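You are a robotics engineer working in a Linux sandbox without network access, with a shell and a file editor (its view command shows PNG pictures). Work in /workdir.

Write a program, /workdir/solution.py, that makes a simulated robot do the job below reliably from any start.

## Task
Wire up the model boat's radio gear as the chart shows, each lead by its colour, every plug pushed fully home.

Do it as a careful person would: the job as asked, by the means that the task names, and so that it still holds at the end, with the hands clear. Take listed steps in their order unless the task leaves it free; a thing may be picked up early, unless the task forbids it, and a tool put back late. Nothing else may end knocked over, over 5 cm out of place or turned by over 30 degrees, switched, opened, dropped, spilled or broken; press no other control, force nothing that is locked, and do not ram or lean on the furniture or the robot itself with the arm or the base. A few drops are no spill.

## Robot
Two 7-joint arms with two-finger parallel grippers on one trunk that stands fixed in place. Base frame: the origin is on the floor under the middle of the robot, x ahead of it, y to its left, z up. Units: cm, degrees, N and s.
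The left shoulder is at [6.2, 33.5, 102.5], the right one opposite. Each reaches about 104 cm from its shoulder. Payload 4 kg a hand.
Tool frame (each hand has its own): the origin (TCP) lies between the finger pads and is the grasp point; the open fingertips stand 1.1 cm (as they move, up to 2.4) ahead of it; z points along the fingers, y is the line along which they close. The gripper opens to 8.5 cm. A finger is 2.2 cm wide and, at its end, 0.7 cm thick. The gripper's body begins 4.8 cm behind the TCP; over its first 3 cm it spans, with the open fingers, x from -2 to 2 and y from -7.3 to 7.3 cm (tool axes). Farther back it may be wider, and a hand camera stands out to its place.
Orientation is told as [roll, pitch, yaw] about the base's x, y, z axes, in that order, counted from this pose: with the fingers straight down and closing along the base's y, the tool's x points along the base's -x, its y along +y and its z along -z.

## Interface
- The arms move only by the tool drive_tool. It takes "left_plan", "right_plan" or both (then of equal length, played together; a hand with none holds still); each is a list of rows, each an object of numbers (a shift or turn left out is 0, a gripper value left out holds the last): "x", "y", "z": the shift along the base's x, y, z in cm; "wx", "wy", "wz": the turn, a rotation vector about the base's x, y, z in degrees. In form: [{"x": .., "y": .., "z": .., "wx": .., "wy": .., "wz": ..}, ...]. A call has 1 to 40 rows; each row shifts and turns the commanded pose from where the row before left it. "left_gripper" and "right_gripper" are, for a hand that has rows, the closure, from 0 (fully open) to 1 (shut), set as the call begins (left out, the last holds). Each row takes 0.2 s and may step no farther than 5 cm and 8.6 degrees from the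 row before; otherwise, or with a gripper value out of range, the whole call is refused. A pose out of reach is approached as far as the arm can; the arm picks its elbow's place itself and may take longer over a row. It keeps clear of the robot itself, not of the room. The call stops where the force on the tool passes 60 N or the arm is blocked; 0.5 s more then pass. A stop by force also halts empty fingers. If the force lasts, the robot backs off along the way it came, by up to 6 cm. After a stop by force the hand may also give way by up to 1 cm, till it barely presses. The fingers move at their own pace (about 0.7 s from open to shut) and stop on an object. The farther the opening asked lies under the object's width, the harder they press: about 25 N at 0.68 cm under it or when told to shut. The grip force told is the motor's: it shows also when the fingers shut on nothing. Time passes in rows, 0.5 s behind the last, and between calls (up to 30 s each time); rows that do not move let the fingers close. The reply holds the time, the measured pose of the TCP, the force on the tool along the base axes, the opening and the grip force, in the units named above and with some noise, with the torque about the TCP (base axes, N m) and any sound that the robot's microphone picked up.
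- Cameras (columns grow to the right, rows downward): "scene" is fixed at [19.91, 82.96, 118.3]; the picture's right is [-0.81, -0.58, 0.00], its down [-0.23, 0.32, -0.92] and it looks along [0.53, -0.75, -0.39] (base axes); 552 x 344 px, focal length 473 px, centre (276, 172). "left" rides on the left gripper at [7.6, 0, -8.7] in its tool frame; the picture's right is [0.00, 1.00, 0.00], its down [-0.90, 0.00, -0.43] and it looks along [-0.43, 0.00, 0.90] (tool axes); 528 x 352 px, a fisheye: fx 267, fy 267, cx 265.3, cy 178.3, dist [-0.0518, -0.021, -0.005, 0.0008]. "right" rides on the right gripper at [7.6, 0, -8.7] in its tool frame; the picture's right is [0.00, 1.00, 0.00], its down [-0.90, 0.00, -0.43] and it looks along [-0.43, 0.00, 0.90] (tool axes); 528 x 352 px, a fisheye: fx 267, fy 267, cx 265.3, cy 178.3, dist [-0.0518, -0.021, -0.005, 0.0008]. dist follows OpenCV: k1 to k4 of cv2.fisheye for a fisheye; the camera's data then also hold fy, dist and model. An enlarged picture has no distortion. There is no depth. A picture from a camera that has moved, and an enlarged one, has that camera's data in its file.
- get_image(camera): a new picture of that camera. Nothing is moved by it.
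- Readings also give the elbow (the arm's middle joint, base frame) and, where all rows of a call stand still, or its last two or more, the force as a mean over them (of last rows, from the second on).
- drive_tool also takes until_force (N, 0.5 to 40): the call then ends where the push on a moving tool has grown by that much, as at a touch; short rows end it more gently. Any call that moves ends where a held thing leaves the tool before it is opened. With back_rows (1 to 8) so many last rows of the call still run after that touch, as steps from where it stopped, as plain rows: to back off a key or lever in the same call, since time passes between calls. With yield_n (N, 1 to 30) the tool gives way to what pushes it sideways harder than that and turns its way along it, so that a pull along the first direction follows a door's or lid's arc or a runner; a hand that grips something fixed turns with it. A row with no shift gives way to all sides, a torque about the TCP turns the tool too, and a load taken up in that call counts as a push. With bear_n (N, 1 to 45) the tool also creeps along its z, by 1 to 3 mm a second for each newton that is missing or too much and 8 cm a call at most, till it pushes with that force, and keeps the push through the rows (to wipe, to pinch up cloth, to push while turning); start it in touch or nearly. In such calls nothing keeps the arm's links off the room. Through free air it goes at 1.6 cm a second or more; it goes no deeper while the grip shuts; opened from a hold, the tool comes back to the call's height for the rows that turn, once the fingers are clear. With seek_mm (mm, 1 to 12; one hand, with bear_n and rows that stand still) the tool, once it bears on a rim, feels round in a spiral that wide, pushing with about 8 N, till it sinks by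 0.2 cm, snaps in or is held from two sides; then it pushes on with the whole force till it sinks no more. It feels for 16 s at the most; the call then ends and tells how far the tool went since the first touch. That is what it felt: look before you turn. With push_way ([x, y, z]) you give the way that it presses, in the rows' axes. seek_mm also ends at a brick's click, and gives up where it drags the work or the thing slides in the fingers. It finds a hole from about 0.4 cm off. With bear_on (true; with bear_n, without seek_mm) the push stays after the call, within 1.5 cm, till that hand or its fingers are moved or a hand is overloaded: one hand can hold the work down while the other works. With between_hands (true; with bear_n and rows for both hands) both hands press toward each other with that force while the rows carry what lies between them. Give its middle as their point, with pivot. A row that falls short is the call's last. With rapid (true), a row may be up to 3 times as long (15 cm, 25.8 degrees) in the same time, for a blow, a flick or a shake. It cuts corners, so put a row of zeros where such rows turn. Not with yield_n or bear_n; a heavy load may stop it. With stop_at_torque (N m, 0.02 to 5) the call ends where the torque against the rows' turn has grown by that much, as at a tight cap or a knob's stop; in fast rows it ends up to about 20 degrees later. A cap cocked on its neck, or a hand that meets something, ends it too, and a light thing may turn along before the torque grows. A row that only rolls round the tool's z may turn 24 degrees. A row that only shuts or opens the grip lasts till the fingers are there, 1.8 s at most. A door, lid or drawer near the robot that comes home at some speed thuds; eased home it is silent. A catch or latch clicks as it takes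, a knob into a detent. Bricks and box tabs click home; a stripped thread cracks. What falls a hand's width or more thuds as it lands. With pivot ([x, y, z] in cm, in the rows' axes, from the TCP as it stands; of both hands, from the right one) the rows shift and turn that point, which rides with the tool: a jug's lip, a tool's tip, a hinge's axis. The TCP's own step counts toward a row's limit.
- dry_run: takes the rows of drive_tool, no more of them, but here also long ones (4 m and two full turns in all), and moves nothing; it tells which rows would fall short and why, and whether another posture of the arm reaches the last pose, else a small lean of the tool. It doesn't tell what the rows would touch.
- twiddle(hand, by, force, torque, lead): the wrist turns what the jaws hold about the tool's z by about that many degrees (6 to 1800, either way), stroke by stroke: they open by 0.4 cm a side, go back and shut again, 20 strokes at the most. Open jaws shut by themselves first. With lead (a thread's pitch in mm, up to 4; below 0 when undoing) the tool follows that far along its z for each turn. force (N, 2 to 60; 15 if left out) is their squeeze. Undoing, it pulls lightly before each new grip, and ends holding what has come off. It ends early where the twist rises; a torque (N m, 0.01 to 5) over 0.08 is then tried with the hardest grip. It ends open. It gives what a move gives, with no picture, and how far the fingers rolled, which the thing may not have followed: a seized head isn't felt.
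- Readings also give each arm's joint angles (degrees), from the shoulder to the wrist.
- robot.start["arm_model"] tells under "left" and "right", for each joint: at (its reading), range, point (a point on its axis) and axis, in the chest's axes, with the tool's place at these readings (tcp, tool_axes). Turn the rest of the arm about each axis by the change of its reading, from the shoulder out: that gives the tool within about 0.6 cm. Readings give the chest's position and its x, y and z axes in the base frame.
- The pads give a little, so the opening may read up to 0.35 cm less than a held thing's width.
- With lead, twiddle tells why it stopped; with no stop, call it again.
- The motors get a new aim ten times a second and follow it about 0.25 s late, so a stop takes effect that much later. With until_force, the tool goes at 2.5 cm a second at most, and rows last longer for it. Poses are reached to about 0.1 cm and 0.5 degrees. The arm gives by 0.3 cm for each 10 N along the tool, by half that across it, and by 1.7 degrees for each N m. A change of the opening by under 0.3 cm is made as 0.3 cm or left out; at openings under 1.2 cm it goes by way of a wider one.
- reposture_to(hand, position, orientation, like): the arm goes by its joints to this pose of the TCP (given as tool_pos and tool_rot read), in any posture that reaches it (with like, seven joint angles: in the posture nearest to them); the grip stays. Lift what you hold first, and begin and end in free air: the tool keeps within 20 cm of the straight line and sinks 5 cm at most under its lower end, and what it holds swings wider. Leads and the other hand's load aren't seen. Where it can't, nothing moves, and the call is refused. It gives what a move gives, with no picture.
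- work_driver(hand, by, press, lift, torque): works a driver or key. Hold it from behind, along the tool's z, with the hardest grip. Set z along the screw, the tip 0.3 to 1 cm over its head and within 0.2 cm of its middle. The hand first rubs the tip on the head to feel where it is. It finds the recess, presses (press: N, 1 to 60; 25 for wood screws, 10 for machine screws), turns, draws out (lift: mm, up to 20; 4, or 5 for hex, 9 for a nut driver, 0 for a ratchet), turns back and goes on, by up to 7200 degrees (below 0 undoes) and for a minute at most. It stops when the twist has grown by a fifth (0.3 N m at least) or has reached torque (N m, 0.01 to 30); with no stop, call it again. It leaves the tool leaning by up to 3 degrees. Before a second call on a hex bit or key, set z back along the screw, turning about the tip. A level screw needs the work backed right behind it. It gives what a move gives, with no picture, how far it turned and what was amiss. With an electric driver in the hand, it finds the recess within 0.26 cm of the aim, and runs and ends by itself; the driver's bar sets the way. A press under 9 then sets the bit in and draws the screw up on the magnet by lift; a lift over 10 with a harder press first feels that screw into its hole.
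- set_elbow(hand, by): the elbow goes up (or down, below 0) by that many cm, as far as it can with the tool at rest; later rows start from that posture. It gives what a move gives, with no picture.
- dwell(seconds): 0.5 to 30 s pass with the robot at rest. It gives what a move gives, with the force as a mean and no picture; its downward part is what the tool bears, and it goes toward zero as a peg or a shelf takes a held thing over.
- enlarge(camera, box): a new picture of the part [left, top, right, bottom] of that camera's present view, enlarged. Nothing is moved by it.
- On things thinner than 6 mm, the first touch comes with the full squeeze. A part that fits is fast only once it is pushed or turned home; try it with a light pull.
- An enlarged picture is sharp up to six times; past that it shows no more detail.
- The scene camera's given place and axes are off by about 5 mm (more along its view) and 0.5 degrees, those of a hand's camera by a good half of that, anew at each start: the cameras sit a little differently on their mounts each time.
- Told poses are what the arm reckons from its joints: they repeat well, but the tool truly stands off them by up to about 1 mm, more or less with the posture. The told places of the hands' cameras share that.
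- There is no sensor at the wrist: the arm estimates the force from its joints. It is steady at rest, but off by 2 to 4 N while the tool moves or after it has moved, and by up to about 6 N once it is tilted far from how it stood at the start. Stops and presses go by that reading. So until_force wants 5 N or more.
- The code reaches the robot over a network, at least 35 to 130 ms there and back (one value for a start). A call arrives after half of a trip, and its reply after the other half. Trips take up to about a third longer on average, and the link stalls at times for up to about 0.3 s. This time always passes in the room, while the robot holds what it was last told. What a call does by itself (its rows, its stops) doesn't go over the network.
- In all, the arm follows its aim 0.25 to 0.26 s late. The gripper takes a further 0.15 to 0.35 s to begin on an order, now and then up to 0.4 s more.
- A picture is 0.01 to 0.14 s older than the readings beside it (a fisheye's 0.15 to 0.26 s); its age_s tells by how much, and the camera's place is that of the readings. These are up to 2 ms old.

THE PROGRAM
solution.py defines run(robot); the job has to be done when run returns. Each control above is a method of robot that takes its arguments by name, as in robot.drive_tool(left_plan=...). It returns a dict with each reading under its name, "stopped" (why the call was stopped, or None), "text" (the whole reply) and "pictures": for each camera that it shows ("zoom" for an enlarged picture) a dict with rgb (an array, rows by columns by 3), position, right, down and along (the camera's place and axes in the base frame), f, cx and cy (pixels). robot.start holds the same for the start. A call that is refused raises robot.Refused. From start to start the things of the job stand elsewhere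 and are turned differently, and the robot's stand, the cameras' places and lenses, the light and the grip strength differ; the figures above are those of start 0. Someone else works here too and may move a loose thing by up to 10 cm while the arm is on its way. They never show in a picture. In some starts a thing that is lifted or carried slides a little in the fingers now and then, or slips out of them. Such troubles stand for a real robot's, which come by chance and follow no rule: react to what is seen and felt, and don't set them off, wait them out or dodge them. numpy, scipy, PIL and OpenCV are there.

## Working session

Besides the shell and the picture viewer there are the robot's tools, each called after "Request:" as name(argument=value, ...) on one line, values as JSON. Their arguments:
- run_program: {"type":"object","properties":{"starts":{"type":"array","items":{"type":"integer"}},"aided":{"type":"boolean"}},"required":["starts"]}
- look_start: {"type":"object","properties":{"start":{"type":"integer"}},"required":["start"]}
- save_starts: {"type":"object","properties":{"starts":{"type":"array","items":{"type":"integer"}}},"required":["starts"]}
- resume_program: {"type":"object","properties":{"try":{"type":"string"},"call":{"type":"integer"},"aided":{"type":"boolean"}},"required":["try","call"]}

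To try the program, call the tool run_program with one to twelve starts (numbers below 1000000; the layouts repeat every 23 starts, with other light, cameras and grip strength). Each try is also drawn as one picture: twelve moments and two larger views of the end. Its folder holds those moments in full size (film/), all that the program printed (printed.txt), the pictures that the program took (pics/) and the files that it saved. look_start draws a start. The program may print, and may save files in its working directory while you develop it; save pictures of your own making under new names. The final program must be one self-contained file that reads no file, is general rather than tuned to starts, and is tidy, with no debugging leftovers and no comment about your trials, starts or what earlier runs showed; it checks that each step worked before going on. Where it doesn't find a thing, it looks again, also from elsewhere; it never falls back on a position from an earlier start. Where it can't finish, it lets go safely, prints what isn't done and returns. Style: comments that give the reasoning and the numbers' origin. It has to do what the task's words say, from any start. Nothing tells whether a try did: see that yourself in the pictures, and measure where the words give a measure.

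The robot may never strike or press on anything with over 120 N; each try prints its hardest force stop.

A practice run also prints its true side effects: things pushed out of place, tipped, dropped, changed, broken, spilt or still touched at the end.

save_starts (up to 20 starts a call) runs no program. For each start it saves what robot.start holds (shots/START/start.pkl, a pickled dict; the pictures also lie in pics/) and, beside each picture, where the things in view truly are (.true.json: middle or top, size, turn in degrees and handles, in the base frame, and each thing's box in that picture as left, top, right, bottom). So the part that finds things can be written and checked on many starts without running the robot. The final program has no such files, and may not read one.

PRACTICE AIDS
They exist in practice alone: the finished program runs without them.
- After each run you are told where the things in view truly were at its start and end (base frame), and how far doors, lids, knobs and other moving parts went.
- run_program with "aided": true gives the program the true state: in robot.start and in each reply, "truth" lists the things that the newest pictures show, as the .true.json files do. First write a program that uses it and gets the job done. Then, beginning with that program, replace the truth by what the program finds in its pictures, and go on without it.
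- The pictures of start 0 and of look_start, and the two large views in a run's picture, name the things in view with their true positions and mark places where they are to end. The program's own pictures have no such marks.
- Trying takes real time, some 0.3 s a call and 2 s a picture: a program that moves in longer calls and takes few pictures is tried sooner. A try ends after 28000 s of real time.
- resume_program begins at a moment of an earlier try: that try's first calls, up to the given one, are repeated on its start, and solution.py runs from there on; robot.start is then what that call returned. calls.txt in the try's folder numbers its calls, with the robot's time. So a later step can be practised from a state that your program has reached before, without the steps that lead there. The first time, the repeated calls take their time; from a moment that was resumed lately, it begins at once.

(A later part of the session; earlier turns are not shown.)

```bash
cd /workdir && wc -l src/*.py && cat src/a_head.py src/f_job.py
```

```text
  150 src/a_head.py
  198 src/b_view.py
  254 src/c_plugs.py
  183 src/d_arms.py
   35 src/dbg.py
  194 src/e_plan.py
  607 src/f_job.py
   18 src/t_cal.py
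   58 src/t_exp.py
   11 src/t_run.py
 1708 total
"""Wire the model boat's radio gear: six leads, twelve plugs, twelve upright sockets.

The plugs lie flat and the sockets face up.  A hand therefore takes a plug from
above, with its camera on the cord's side, and swings forward by a right angle: the
pin then points down and the camera sees pin and socket between the fingers.

Units: cm, degrees, N.  Places are in the base frame unless said otherwise.
"""
from contextlib import contextmanager, suppress

import cv2
import numpy as np
from scipy.optimize import least_squares
from scipy.spatial import cKDTree
from scipy.spatial.transform import Rotation

# ---------------------------------------------------------------- the gear

# The wiring chart, row by row.
CHART = {
    "red": ("BATTERY OUT", "FUSE IN"),
    "orange": ("FUSE OUT", "CONTROLLER POWER"),
    "blue": ("CONTROLLER MOTOR", "MOTOR IN"),
    "yellow": ("RECEIVER SPEED", "CONTROLLER SIGNAL"),
    "green": ("RECEIVER RUDDER", "SERVO IN"),
    "white": ("RECEIVER LIGHT", "MAST LIGHT IN"),
}
POWER_LEADS = ("red", "orange", "blue")  # thick, short pins; the others have thin, long ones

# Hue of each coloured lead and how far it may stray, in degrees.  Orange and yellow are narrow
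# because the board's wood (40) lies between them.
HUES = {"red": (1, 9), "orange": (25, 8), "yellow": (51, 7), "green": (128, 14), "blue": (221, 14)}
# A plug, measured in close pictures: a barrel, with a strain relief behind it and a pin before it.
BARREL_RADIUS, BARREL_HALF, RELIEF_END = 0.65, 1.3, 2.3
PIN_LENGTH = {True: 1.0, False: 1.4}  # power, signal
PIN_RIMS = {True: ((2.14, 0.27), (2.27, 0.2)), False: ((2.57, 0.16), (2.77, 0.05))}  # place and radius where its taper begins and ends
# Share of a plug's outline that has to show: where one is expected, with a cord on it, by itself.
PLUG_SEEN, PLUG_LIKELY, PLUG_SURE = 0.3, 0.42, 0.75
CORD_LENGTH = 28.0
SLACK_REACH = 20.0  # this far from its plugged-in mate a plug is neither pulled nor pushed by the stiff cord
# The force reading is off by up to 4 N in motion: a touch has to be more, a bump in free air much more.
TOUCH, BUMP = 7.0, 14.0
PUSH = 21.0  # a plug snaps home at less; the barrel slides in a weak grip at about 29 N
HOLD_SEEN = 0.38  # least score of a plug in the fingers; clear ones have 0.45 to 0.65

# Before giving up: rounds over all leads, attempts at a lead in each, seconds in all.
LAPS, ATTEMPTS, PATIENCE = 3, 8, 2600.0

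# The board's own frame has its origin on the table under MOTOR IN, y along the row of
# sockets toward the battery and x toward the back.  Its measures are triangulated from
# close pictures.  Sockets: y, height of the rim.
SOCKETS = {
    "BATTERY OUT": (34.35, 4.4), "FUSE IN": (26.9, 3.9), "FUSE OUT": (22.5, 3.9),
    "CONTROLLER POWER": (16.2, 3.9), "CONTROLLER MOTOR": (11.8, 3.9),
    "CONTROLLER SIGNAL": (7.4, 3.9), "MOTOR IN": (0.0, 4.4), "RECEIVER SPEED": (-7.5, 3.6),
    "RECEIVER RUDDER": (-11.9, 3.6), "RECEIVER LIGHT": (-16.3, 3.6),
    "SERVO IN": (-23.6, 4.2), "MAST LIGHT IN": (-32.1, 3.9),
}
LEAD_OF = {socket: colour for colour, pair in CHART.items() for socket in pair}
# Modules: middle y, half width, height, hue (None for the black and the grey one).
MODULES = [(34.35, 3.2, 4.3, 221), (24.7, 4.3, 3.8, 2), (11.8, 6.5, 3.8, None), (0.0, 3.2, 4.3, None),
           (-11.9, 6.5, 3.5, 150), (-23.6, 3.2, 4.1, 275), (-32.1, 3.2, 3.8, 22)]
MODULE_X = (-2.8, 4.2)
# All that stands on the table here, as boxes: x from, to, y from, to, height.
FIXTURES = [(*MODULE_X, y - half, y + half, top) for y, half, top, _ in MODULES] + [
    (-3.3, 7.8, -36.6, 38.8, 1.1),    # the board itself
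    (3.6, 8.4, -1.8, 1.8, 5.0),       # motor and propeller
    (4.2, 5.0, -17.7, -16.9, 10.0),   # aerial
    (3.6, 7.6, -24.4, -22.8, 5.4),    # rudder
    (4.5, 6.1, -32.9, -31.3, 8.6)]    # mast lamp
CHART_FOOT, CHART_HALF, CHART_SLOPE = 29.3, 22.0, 1.73  # it leans back by 30 degrees
RING_HEIGHT = 0.1  # of a socket over its module
HOLE_RADIUS = {True: 0.325, False: 0.235}  # to the bright ring; power, signal

# ---------------------------------------------------------------- the hand

HANDS = ("left", "right")
SIDE = {"left": 1, "right": -1}
UP = np.array([0.0, 0.0, 1.0])
CAMERA_AT = np.array([7.63, 0.0, -8.67])  # tool frame, from the pictures' data
CAMERA_ALONG = np.array([-0.22, 0.0, 0.975])  # to the middle of the picture's part above the fingers
# Parts of a hand's picture: all above the fingers, a plug just ahead of them, a plug in them.
WIDE_BOX, CLOSE_BOX, HAND_BOX = [145, 0, 385, 240], [185, 110, 345, 270], [205, 175, 325, 295]
FINGERTIP, PAD_HALF = 2.4, 1.1  # the nearly shut fingers' end ahead of the TCP, and half their width
WRIST_TO_TCP = 31.0  # from the arm model
ARM_LENGTH = 72.8    # shoulder to wrist is 73.5 when stretched; keep a little bend
ARM_FOLDED = 25.2    # shoulder to wrist with the elbow at its end
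YAW_RANGE = 168.0    # about the arm's bearing; the last joint ends at 175
WIDEST_REACH = 55.0  # across from its shoulder, at which a hand can still come square at a socket
APPROACH_GAP = 2.5
DEEPEST = 0.8        # the fingertips go no farther than this past a plug's axis
CARRY_HEIGHT = 13.3  # over the table: the pin clears the aerial
GIVE = 0.047         # cm for each N by which the arm gives at the fingertips
# Tilts of the fingers toward the pin.  Under 6 degrees the hand would meet the table's edge when it is at
# a socket; over 33 the barrel hides the hole from the camera.  Most plugs lie too far off for such a
# tilt.  Down to -16 the pads still cover the barrel, which can then be swivelled in them.
LEAST_TILT, GOOD_TILT, BEST_TILT, MOST_TILT = -16.0, 6.0, 15.0, 33.0
# What it costs to take a plug at each tilt: nothing, a swivel, or laying it down nearer and starting over.
TILT_COST = {14: 0, 10: 0.5, 18: 1, 22: 3, 4: 5, 0: 5, -4: 5.5, -8: 6, -12: 7, -15: 8,
             -20: 18, -24: 19, -28: 20, -32: 22, 28: 9}
UPRIGHT = 88.5       # a plug's pitch over its socket: a push tips the hand by the rest


def unit(v):
    return v / np.linalg.norm(v, axis=-1, keepdims=True)


def wrap(angle):
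    return (angle + 180.0) % 360.0 - 180.0


def heading(angle):
    """Level unit vector(s) at this angle from the x axis."""
    a = np.radians(angle)
    return np.stack([np.cos(a), np.sin(a), np.zeros_like(a)], -1)


def bearing(v):
    return np.degrees(np.arctan2(v[..., 1], v[..., 0]))


def ramp(x, low, high):
    return np.clip((x - low) / (high - low), 0.0, 1.0)


def lattice(*axes):
    """All combinations of these values, one to a row."""
    return np.stack(np.meshgrid(*axes), -1).reshape(-1, len(axes))


def tool_axes(yaw, lean):
    """Tool axes (columns) with the jaws closing level.

    At lean 0 the fingers point down and the camera stands out toward `yaw`;
    at lean 90 the fingers point toward `yaw` and the camera is on top.
    """
    ahead, a = heading(yaw), np.radians(lean)
    x = np.cos(a) * ahead + np.sin(a) * UP
    z = np.sin(a) * ahead - np.cos(a) * UP
    return np.stack([x, np.cross(z, x), z], 1)


def closure(gap):
    """Gripper value for an opening: it reads 8.5 at 0, 0.77 at 0.9, and is linear between."""
    return float(np.interp(gap, [0.0, 0.77, 1.68, 4.27, 8.5], [1.0, 0.9, 0.8, 0.5, 0.0]))


class Setback(Exception):
    """A step did not work out; the job goes on from a fresh look."""



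# ---------------------------------------------------------------- the job

class Job:
    def __init__(self, robot):
        self.arms = Arms(robot)
        self.board = self.planner = None
        self.hand = None     # the hand that is out over the table; the other waits at its side
        self.filled = set()  # sockets with their plug in
        self.last_seen = {}  # colour: where its loose plugs were
        self.views = []      # of the latest look
        self.height_errors = {hand: [] for hand in HANDS}
        self.chance = np.random.default_rng(0)  # so that a second attempt differs from the first

    def missing(self, colour):
        return [s for s in CHART[colour] if s not in self.filled]

    def attempt(self, step, *arguments):
        """Try a step.  After a setback, let go and get clear."""
        try:
            step(*arguments)
        except Setback as setback:
            print("setback:", setback)
            note("SETBACK", setback)  #DBG
            with suppress(Setback):
                self.recover()

    def wire(self):
        """Lead by lead, since half a lead lies in the others' way; then see that all are still in."""
        for _ in range(3):
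            if self.planner is None:
                self.attempt(self.get_bearings)
        if self.planner is None:
            return
        order = self.survey()
        note("ORDER", order)  #DBG
        for lap in range(LAPS):
            for colour in order:
                for attempt in range(ATTEMPTS):
                    if self.missing(colour) and self.arms.reading["clock"] < PATIENCE:
                        self.attempt(self.connect, colour, 0.2 if attempt + 2 * lap < 4 else 1.0)
                        if "pop" in self.arms.heard:
                            note("POP")  #DBG
                            self.attempt(self.mend, colour)
            self.filled -= self.empty_sockets()
            if len(self.filled) == len(SOCKETS):
                return

    # ------------------------------------------------------------ looking

    def get_bearings(self):
        """Find the board, and calibrate both hand cameras on its sockets."""
        arms = self.arms
        arms.move({h: [(np.array([52.0, 26.0 * SIDE[h], 104.0]), arms.yaw[h], 0.0)] for h in HANDS}, gap=8.5)
        for hand in HANDS:
            arms.settle_posture(hand)
        board = find_board([View(arms.call("get_image", camera="scene")["pictures"]["scene"])] + [arms.picture(h) for h in HANDS])
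        if board is None:
            raise Setback("the board is not in sight")
        # Turning the hand tells the camera's sideways errors from the board's place; leaning it, the others.
        shots, turn = [], {h: np.sign(arms.yaw[h]) for h in HANDS}
        for yaw, lean, y in ((150, 0, 24), (90, 0, 22), (30, 0, 20), (-70, -8, 20), (-70, 38, 16), (0, 30, 16), (40, 35, 20)):
            arms.move({h: [looking_at(board.to_base([0, y * SIDE[h], 4]), 24, yaw * turn[h], lean)] for h in HANDS})
            shots += [(h, arms.picture(h, WIDE_BOX)) for h in HANDS]
        self.board, arms.mounts, counts = calibrate(shots, board)
        note("views", counts)  #DBG
        if min(counts.values()) < 3:
            raise Setback("the sockets do not show well enough")
        arms.move({h: [looking_at(self.board.to_base([17, 30 * SIDE[h], 0]), 36, 0, 26)] for h in HANDS})
        arms.gains = {h: table_gain(arms.picture(h, WIDE_BOX), self.board) for h in HANDS}
        self.planner = Planner(arms, self.board, self.filled)
        keep("cal", dict(board=self.board.pose, mounts=arms.mounts, gains=arms.gains))  #DBG

    def bring_out(self, hand):
        if hand != self.hand:
            self.park([h for h in HANDS if h != hand])
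            self.hand = hand

    def park(self, hands):
        arms = self.arms
        arms.move({h: [raised(arms.pose(h), max(0.0, self.board.table + 24 - arms.tcp(h)[2])),
                       (np.array([50.0, 52.0 * SIDE[h], self.board.table + 30]), 0.0, 10.0)] for h in hands})

    def hand_for(self, spot):
        """Bring out a hand that can look at `spot`."""
        if self.hand is None or spot[1] * SIDE[self.hand] < -6:
            self.bring_out("left" if spot[1] > 0 else "right")
        return self.hand

    def picture_from(self, spot, half, offset, height):
        """A picture of `spot` from this high over it, shifted by `offset` (outward, leftward)."""
        arms, hand = self.arms, self.hand_for(spot)
        yaw = 0.6 * arms.outward(hand, spot)
        eye = spot + offset[0] * heading(yaw) + offset[1] * heading(yaw + 90) + height * UP
        arms.move({hand: [looking_at(eye, 0.0, yaw, 20.0)]}, gap=8.5)
        arms.settle_posture(hand)
        return arms.picture_of(hand, spot, half)

    def look(self, spot, half):
        """The loose plugs within `half` of `spot`, from three views some 35 degrees apart."""
        board = self.board
        spot = np.r_[spot[:2], board.table + 1.0]
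        self.views = [self.picture_from(spot, half, offset, 26.0 + 0.4 * half) for offset in ((-10, 0), (2, 9), (2, -9))]
        # An arm's small errors of angle make all that it sees up to 0.4 cm too high or too low.  Plugs that lie flat tell by how much.
        errors = self.height_errors[self.hand]
        error = np.median(errors or [0.0])
        for view in self.views:
            view.at = view.at - error * UP
        plugs = []
        for colour in CHART:
            loose = len(self.missing(colour))
            found = [p for p in (find_plugs(colour, self.views, board, spot, half) if loose else [])
                     if all(np.linalg.norm(p.at - board.socket(s) - BARREL_HALF * UP) > 1.5 for s in self.filled)]
            if found: note("  ", colour, *[f"{p.score:.2f}{(p.pose - [0, 0, board.table, 0, 0]).round(1)}" for p in found[:3]])  #DBG
            found = [p for p in found if p.score > PLUG_SURE
                     or (p.score > PLUG_LIKELY and len(trace_cord(p, self.views, board, 6.0)) > 7)][:loose]
            if len(found) == loose > 0 or (found and colour not in self.last_seen):
                self.last_seen[colour] = np.mean([p.at for p in found], axis=0)
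            plugs += found
        heights = [p.at[2] + error - board.table - BARREL_RADIUS for p in plugs if p.score > PLUG_SURE and abs(p.pitch) < 4]
        errors += [h for h in heights if abs(h) < 0.6]
        self.planner.loose = [settle(p, board, np.median(errors or [0.0]) - error) for p in plugs]
        keep("look", dict(hand=self.hand, spot=spot, half=half, error=error))  #DBG
        return self.planner.loose

    def survey(self):
        """Look along the table behind the board.

        Returns the colours, those first that lie nearest to a socket of theirs: they are plugged
        without being dragged across others, and make room for the rest.
        """
        for y in (28.0, 2.0, -22.0):
            self.look(self.board.to_base([15.0, y, 0.0]), 19.0)

        def way(colour):
            seen = self.last_seen.get(colour)
            return np.inf if seen is None else min(abs(self.board.to_board(seen)[1] - SOCKETS[s][0]) for s in CHART[colour])

        return sorted(CHART, key=way)

    def cords(self, spot, half, heights, but=None):
        """Where cords run in the latest views, as a tree of places (x, y)."""
        return cKDTree(np.concatenate([cord_points(c, self.views, spot, half, heights) for c in CHART if c != but]))
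< truncated lines 307-503 >
...t 15 N, under which the hand rises by itself as much as the plug stands up.
        pushed = 0.0
        while still_to_go() > 0.06 and pushed < 5 and np.linalg.norm(arms.force(hand) - rest) < 34 and self.holding():
            push = np.clip(0.8 * still_to_go() + 0.08, 0.15, 0.7)
            arms.step(hand, [-push / 3 * ahead] * 3)
            pushed += push
        note("  swivel", round(pushed, 2), round(still_to_go(), 2), arms.force(hand) - rest)  #DBG
        arms.step(hand, [0.6 * ahead + 0.15 * UP] * 4 + [()])
        return self.check_hold(colour, aim)

    def feel_module(self, colour, hold, socket, yaw, side):
        """Set the pin down just behind the socket.  Returns the true hold, and the hole (None if it is covered).

        The touch tells how far along the camera's line of sight the pin is.  Pin and hole
        are then measured in one picture and on one level, so the camera's own errors drop out.
        """
        arms, hand, lean, ahead = self.arms, self.hand, UPRIGHT - hold.tilt, heading(yaw)
        top = self.board.socket(socket)
        spot = top + 0.85 * ahead - RING_HEIGHT * UP
        self.carry(colour, hold.on_tip(colour, spot + side * ahead + 4.5 * UP, yaw, lean))
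        self.carry(colour, *[hold.on_tip(colour, spot + off * ahead + 0.8 * UP, yaw, lean) for off in (side, 0.0)], step=0.5, until_force=BUMP)
        self.lower(hold.on_tip(colour, spot, yaw, lean), 0.8, start=0.8)
        view = arms.picture(hand, HAND_BOX)
        hold, hole = self.check_hold(colour, hold, view), find_hole(view, top, HOLE_RADIUS[colour in POWER_LEADS], 0.45)
        low = hold.tip(colour, arms.pose(hand))[2] - spot[2]
        hold = hold.lowered(np.clip(low, -0.6, 0.6), arms.pose(hand))
        note("  hole", None if hole is None else hole - top, "low", round(low, 2), hold.at, "F", arms.force(hand))  #DBG
        arms.step(hand, [0.25 * UP] * 2)
        return hold, hole

    def plug_in(self, colour, hold, hole, yaw):
        """Put the pin into the hole and push till it snaps.  If it does not, take it out again."""
        arms, hand, lean = self.arms, self.hand, UPRIGHT - hold.tilt
        aim = hold.on_tip(colour, hole, yaw, lean)
        self.carry(colour, raised(aim, 0.45), step=0.5)
        arms.heard.discard("snap")
        rest = arms.force(hand)
        self.lower(aim, PIN_LENGTH[colour in POWER_LEADS], start=0.25)
        off = hold.tip(colour, arms.pose(hand)) - hole
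        note("  first", off, truth_hold(colour, arms.pose(hand)))  #DBG
        if off[2] > -0.22:  # on the rim
            arms.step(hand, [()] * 3, bear_n=9, seek_mm=3, push_way=[0, 0, -1])
            off = hold.tip(colour, arms.pose(hand)) - hole
            note("  seek", off, round(arms.pose(hand)[2] + hold.tilt, 1), arms.heard, truth_hold(colour, arms.pose(hand)))  #DBG
        # A plug that is pushed sideways or stands 3 degrees askew jams: give way, and lean it to either side.
        for pitch in (UPRIGHT, UPRIGHT + 3, UPRIGHT - 2):
            if "snap" not in arms.heard and off[2] < -0.22:
                pose = arms.pose(hand)
                aside = 0.025 * (arms.force(hand) - rest) * [1, 1, 0] * (pitch != UPRIGHT)
                turn = np.clip(pitch - hold.tilt - pose[2], -6, 6) * arms.axes(hand)[:, 1]
                arms.step(hand, [np.r_[aside, turn] / 3] * 3 + [()] * 3, bear_n=PUSH, push_way=list(unit(straight_push(pose))),
                          pivot=list(hold.tip(colour, pose) - pose[0]))
                note("  push", arms.heard, hold.tip(colour, arms.pose(hand)) - hole, round(arms.pose(hand)[2] + hold.tilt, 1), truth_hold(colour, arms.pose(hand)))  #DBG
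        unload = -GIVE * max(0.0, arms.force(hand)[2] - rest[2] - 3) * straight_push(arms.pose(hand))
        arms.step(hand, [unload / 2] * 2)
        home = "snap" in arms.heard
        if not home:
            self.pull_out()
        return home

    def pull_out(self):
        """Draw the held plug out of its socket; returns whether it had been latched."""
        heard, self.arms.heard = self.arms.heard, set()
        self.arms.step(self.hand, [0.4 * UP] * 6)
        popped, self.arms.heard = "pop" in self.arms.heard, heard
        return popped

    def let_go(self):
        """Open the fingers round an upright plug and draw them away from it."""
        arms, hand = self.arms, self.hand
        arms.grip(hand, APPROACH_GAP)
        arms.step(hand, [0.15 * UP - 0.6 * heading(arms.pose(hand)[1])] * 6)

    # ------------------------------------------------------------ plugs that have come loose

    def empty_sockets(self):
        """Those sockets that should be filled, but whose hole shows from above."""
        empty = set()
        for y in (30.0, 13.0, -8.0, -25.0)[::SIDE[self.hand]]:
            near = [s for s in self.filled if abs(SOCKETS[s][0] - y) < 9]
            if near:
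                view = self.picture_from(self.board.to_base([0.0, y, 4.0]), 11.0, (2, 0), 28.0)
                empty |= {s for s in near if find_hole(view, self.board.socket(s), HOLE_RADIUS[LEAD_OF[s] in POWER_LEADS], 0.3) is not None}
        note("INSPECT", empty)  #DBG
        return empty

    def mend(self, colour):
        """A plug was heard to unlatch during work on this lead: find out which."""
        self.arms.heard.discard("pop")
        empty = self.empty_sockets()
        self.filled -= empty
        if not empty:  # it still stands in its socket
            middle = np.mean([SOCKETS[s][0] for s in CHART[colour]])
            for socket in sorted(self.filled, key=lambda s: (LEAD_OF[s] != colour, abs(SOCKETS[s][0] - middle)))[:4]:
                if not self.replug(socket):
                    break

    def replug(self, socket):
        """Take the plug that stands in this socket out and put it in afresh; returns whether it had been latched."""
        arms, board, colour = self.arms, self.board, LEAD_OF[socket]
        top = board.socket(socket)
        note("REPLUG", socket)  #DBG
        self.bring_out("left" if top[1] > 0 else "right")
        hand, laid = self.hand, Plug(colour, [*board.to_base([14.0, SOCKETS[socket][0], BARREL_RADIUS]), 90.0, 0.0])
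        hold = self.planner.hold(laid, BEST_TILT)
        pose = hold.pose(top + (BARREL_HALF + 0.25) * UP, self.planner.socket_yaw(hand, socket, hold), 90.0)
        self.swing(hold, board.to_base([6.0, SOCKETS[socket][0], CARRY_HEIGHT + 8]), raised(drawn_back(pose, 3.0), 9.0), False)
        arms.go(hand, drawn_back(pose, 3.0), pose, gap=APPROACH_GAP, step=0.5, until_force=BUMP)
        arms.grip(hand, 0.0)
        if not self.holding():
            raise Setback(f"the fingers did not close on the plug in {socket}")
        self.filled.discard(socket)
        latched = self.pull_out()
        with self.putting_back(laid, Hold(hold.at, 0.0)):
            self.deliver(colour, hold, socket, upright=True)
        return latched

    # ------------------------------------------------------------ plugs that lie badly

    def lay_down(self, laid, hold):
        """Carry the held plug to where it is to lie, lower it till it or a fingertip touches, and let go."""
        arms, pose = self.arms, self.planner.grasp(self.hand, laid, hold)
        self.hover(pose)
        self.lower(pose, 0.5, start=1.5)
        arms.grip(self.hand, APPROACH_GAP)
        self.last_seen[laid.colour] = laid.at
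        self.rise()

    def free_place(self, plug, fits, look=True):
        """Choose a place for this plug on the table behind the board, from a new look or the latest."""
        board, anchor = self.board, self.anchor(plug.colour)
        y = board.to_board(plug.at if anchor is None else (plug.at + anchor) / 2)[1]
        middle = board.to_base([14.0, y, 0.0])
        if look:
            self.look(middle, 19.0)
        cords = self.cords(middle, 19.0, board.table + np.arange(0.2, 4.0, 0.6), None if anchor is None else plug.colour)
        return self.planner.open_place(plug, anchor, cords, fits)

    def can_lay(self, hand, plug, hold, laid):
        pose = self.planner.grasp(hand, laid, hold)
        return self.planner.reaches(hand, pose) and self.planner.room(pose, plug) > 0.4

    @contextmanager
    def putting_back(self, plug, hold):
        """After a setback, lay down the plug if it is still held: in the open if there is a place, else as `plug`."""
        try:
            yield
        except Setback as setback:
            note("  trouble:", setback)  #DBG
            if self.holding():
                self.rise()
                laid = plug
                with suppress(Setback):
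                    laid = self.free_place(plug, lambda place: self.can_lay(self.hand, plug, hold, place), look=False)
                self.lay_down(laid, hold)
            raise

    def bring_nearer(self, hand, plug, hold):
        """Take a plug as best it can be taken, and lay it down where it can be taken well."""
        arms = self.arms
        laid = self.free_place(plug, lambda place: self.can_lay(hand, plug, hold, place))
        note("NEARER", plug.colour, hand, plug.pose, hold.tilt, "to", laid.pose)  #DBG
        self.bring_out(hand)
        held = self.pick_up(plug, hold)
        self.carry(plug.colour, raised(arms.pose(hand), 8.0))
        self.lay_down(laid, held)

    def fetch_unseen(self, colour):
        """Find a plug that does not show by following its cord from the plugged-in end."""
        anchor = self.anchor(colour)
        if anchor is None:
            raise Setback(f"no {colour} plug is to be seen")
        self.look(anchor + 4 * self.board.axes[:, 0], 26.0)
        path = trace_cord(Plug(colour, [*(anchor - RELIEF_END * UP), 0.0, 90.0]), self.views, self.board, CORD_LENGTH - 2)[::-1]
        note("UNSEEN", colour, len(path), path[0])  #DBG
        unseen = CORD_LENGTH - TRACE_STEP * len(path)
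        if unseen > 11:
            raise Setback(f"the loose {colour} plug is not to be seen")
        way = unit(path[3] - path[0])
        self.fetch(Plug(colour, [*(path[0] - (unseen + RELIEF_END) * way), bearing(way), 0.0]), path[:int((14 - unseen) / TRACE_STEP)])

    def fetch(self, plug, path):
        """Bring a plug that the fingers cannot get at into the open by its cord, which runs along `path`."""
        arms, planner, board = self.arms, self.planner, self.board
        note("FETCH", plug.colour, plug.pose, len(path))  #DBG
        keep("trace", dict(path=path, plug=plug.pose, colour=plug.colour, hand=self.hand))  #DBG
        options = []
        for k in range(2, len(path) - 1):
            if abs(path[k + 1, 2] - path[k - 1, 2]) > 1.5 * TRACE_STEP:  # too steep to be taken from above
                continue
            at = np.r_[path[k, :2], max(path[k, 2], board.floor(path[k] + 0.3 * UP) + 0.15)]
            others = self.cords(at, 3.0, at[2] + np.arange(-1.0, 3.0, 0.5), plug.colour)
            for hand in HANDS:
                for turn in (0, 180):
                    piece = Plug(plug.colour, [*at, bearing(path[k + 1] - path[k - 1]) + turn, 0.0])
                    cost, hold = planner.best_hold(hand, piece, {0: 0, -10: 1, 10: 1, -20: 3, 20: 3}, (0.0, -0.7, 0.7), 1.6)
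                    if hold is not None and hold.at[2] < FINGERTIP - 0.08:
                        cost += 0.6 * k + 40 * clutter(piece, others, True) + 5 * max(hold.at[2], 2.0) + 0.1 * abs(at[1] - arms.shoulder[hand][1])
                        options.append((cost + 0.03 * abs(wrap(piece.yaw - arms.outward(hand, at))) + 3 * self.chance.random(), hand, piece, hold, turn))
        if not options:
            raise Setback(f"the {plug.colour} plug cannot be reached")
        _, hand, piece, hold, turn = min(options, key=lambda option: option[0])
        span, start = np.linalg.norm(plug.at - piece.at), planner.grasp(hand, piece, hold)

        def end_for(laid):
            yaw = start[1] + wrap(laid.yaw + turn - start[1])
            return Hold(hold.at, 0.0).pose(laid.at - span * laid.pin + (0.5 + 0.2 * span) * UP, yaw, 0.0)

        def fits(laid):
            end = end_for(laid)
            return (abs(end[1] - arms.outward(hand, end[0])) < YAW_RANGE and arms.stretch(hand, end) < ARM_LENGTH + 3
                    and planner.room(end, plug) > 0.5)

        laid = self.free_place(plug, fits)
        note("  pinch", hand, piece.pose, hold.tilt, hold.at, "to", laid.pose)  #DBG
        self.bring_out(hand)
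        self.hover(start, gap=APPROACH_GAP)
        arms.picture(hand, CLOSE_BOX)  #DBG
        self.lower(start, 0.2)
        arms.grip(hand, 0.0)
        if not 0.1 < arms.gap(hand) < 0.7:
            raise Setback("the fingers did not close on the cord")
        # A plug that is on or before the board has to be lifted over the modules.
        behind = board.to_board(plug.at)[0] > FIXTURES[len(MODULES)][1]
        end, height = end_for(laid), max(start[0][2] + 2, board.table + (5.0 + 0.4 * span if behind else 11.0 + 0.6 * span))
        self.last_seen[plug.colour] = laid.at
        arms.go(hand, raised(start, height - start[0][2]), raised(end, height - end[0][2]), end, step=0.5, until_force=BUMP)
        arms.grip(hand, APPROACH_GAP)
        self.rise()

    def rise(self):
        """From anywhere low, up into free air with the fingers down."""
        arms, hand = self.arms, self.hand
        at, yaw, lean = arms.pose(hand)
        high = np.r_[at[:2], max(at[2], self.board.table + 22)]
        outward = arms.outward(hand, at)
        if lean < 56:
            arms.move({hand: [drawn_back((at, yaw, lean), 3.0), (high, yaw, lean), (high, yaw, min(lean, 12.0))]})
        else:
            arms.move({hand: [(at + 3 * UP - heading(yaw), yaw, lean - 10), (at + 8 * UP + heading(outward), outward, 55.0),
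                              (high + 4 * heading(outward), outward, 12.0)]}, step=2.0)
        if arms.tcp(hand)[2] > self.board.table + 18 and arms.pose(hand)[2] < 30:
            arms.settle_posture(hand)

    def recover(self):
        """After a setback: let go, and get clear."""
        if self.hand is not None and self.arms.tcp(self.hand)[2] < self.board.table + 21:
            self.arms.grip(self.hand, APPROACH_GAP)
            self.rise()


def straight_push(pose):
    """The way to drive an upright plug so that it is pushed straight down.

    Under the load the hand swings up about the wrist and the arm, which carries the fingers forward.
    """
    return -UP - 0.7 * np.tan(np.radians(90 - pose[2])) * heading(pose[1])


def settle(plug, board, error):
    """A plug seen too high by `error`.  If it then seems to lie on what is under it, it does so exactly."""
    height = plug.at[2] - error
    tilt = np.radians(abs(plug.pitch) if abs(plug.pitch) > 5 else 0.0)
    length = BARREL_HALF + PIN_LENGTH[plug.colour in POWER_LEADS]
    rest = board.floor(plug.at + 0.5 * UP) + max(BARREL_RADIUS * np.cos(tilt) + BARREL_HALF * np.sin(tilt), length * np.sin(tilt))
    pose = [*plug.at[:2], rest if height < rest + 0.25 else height, plug.yaw, plug.pitch if tilt else 0.0]
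    return Plug(plug.colour, pose, plug.score)
```

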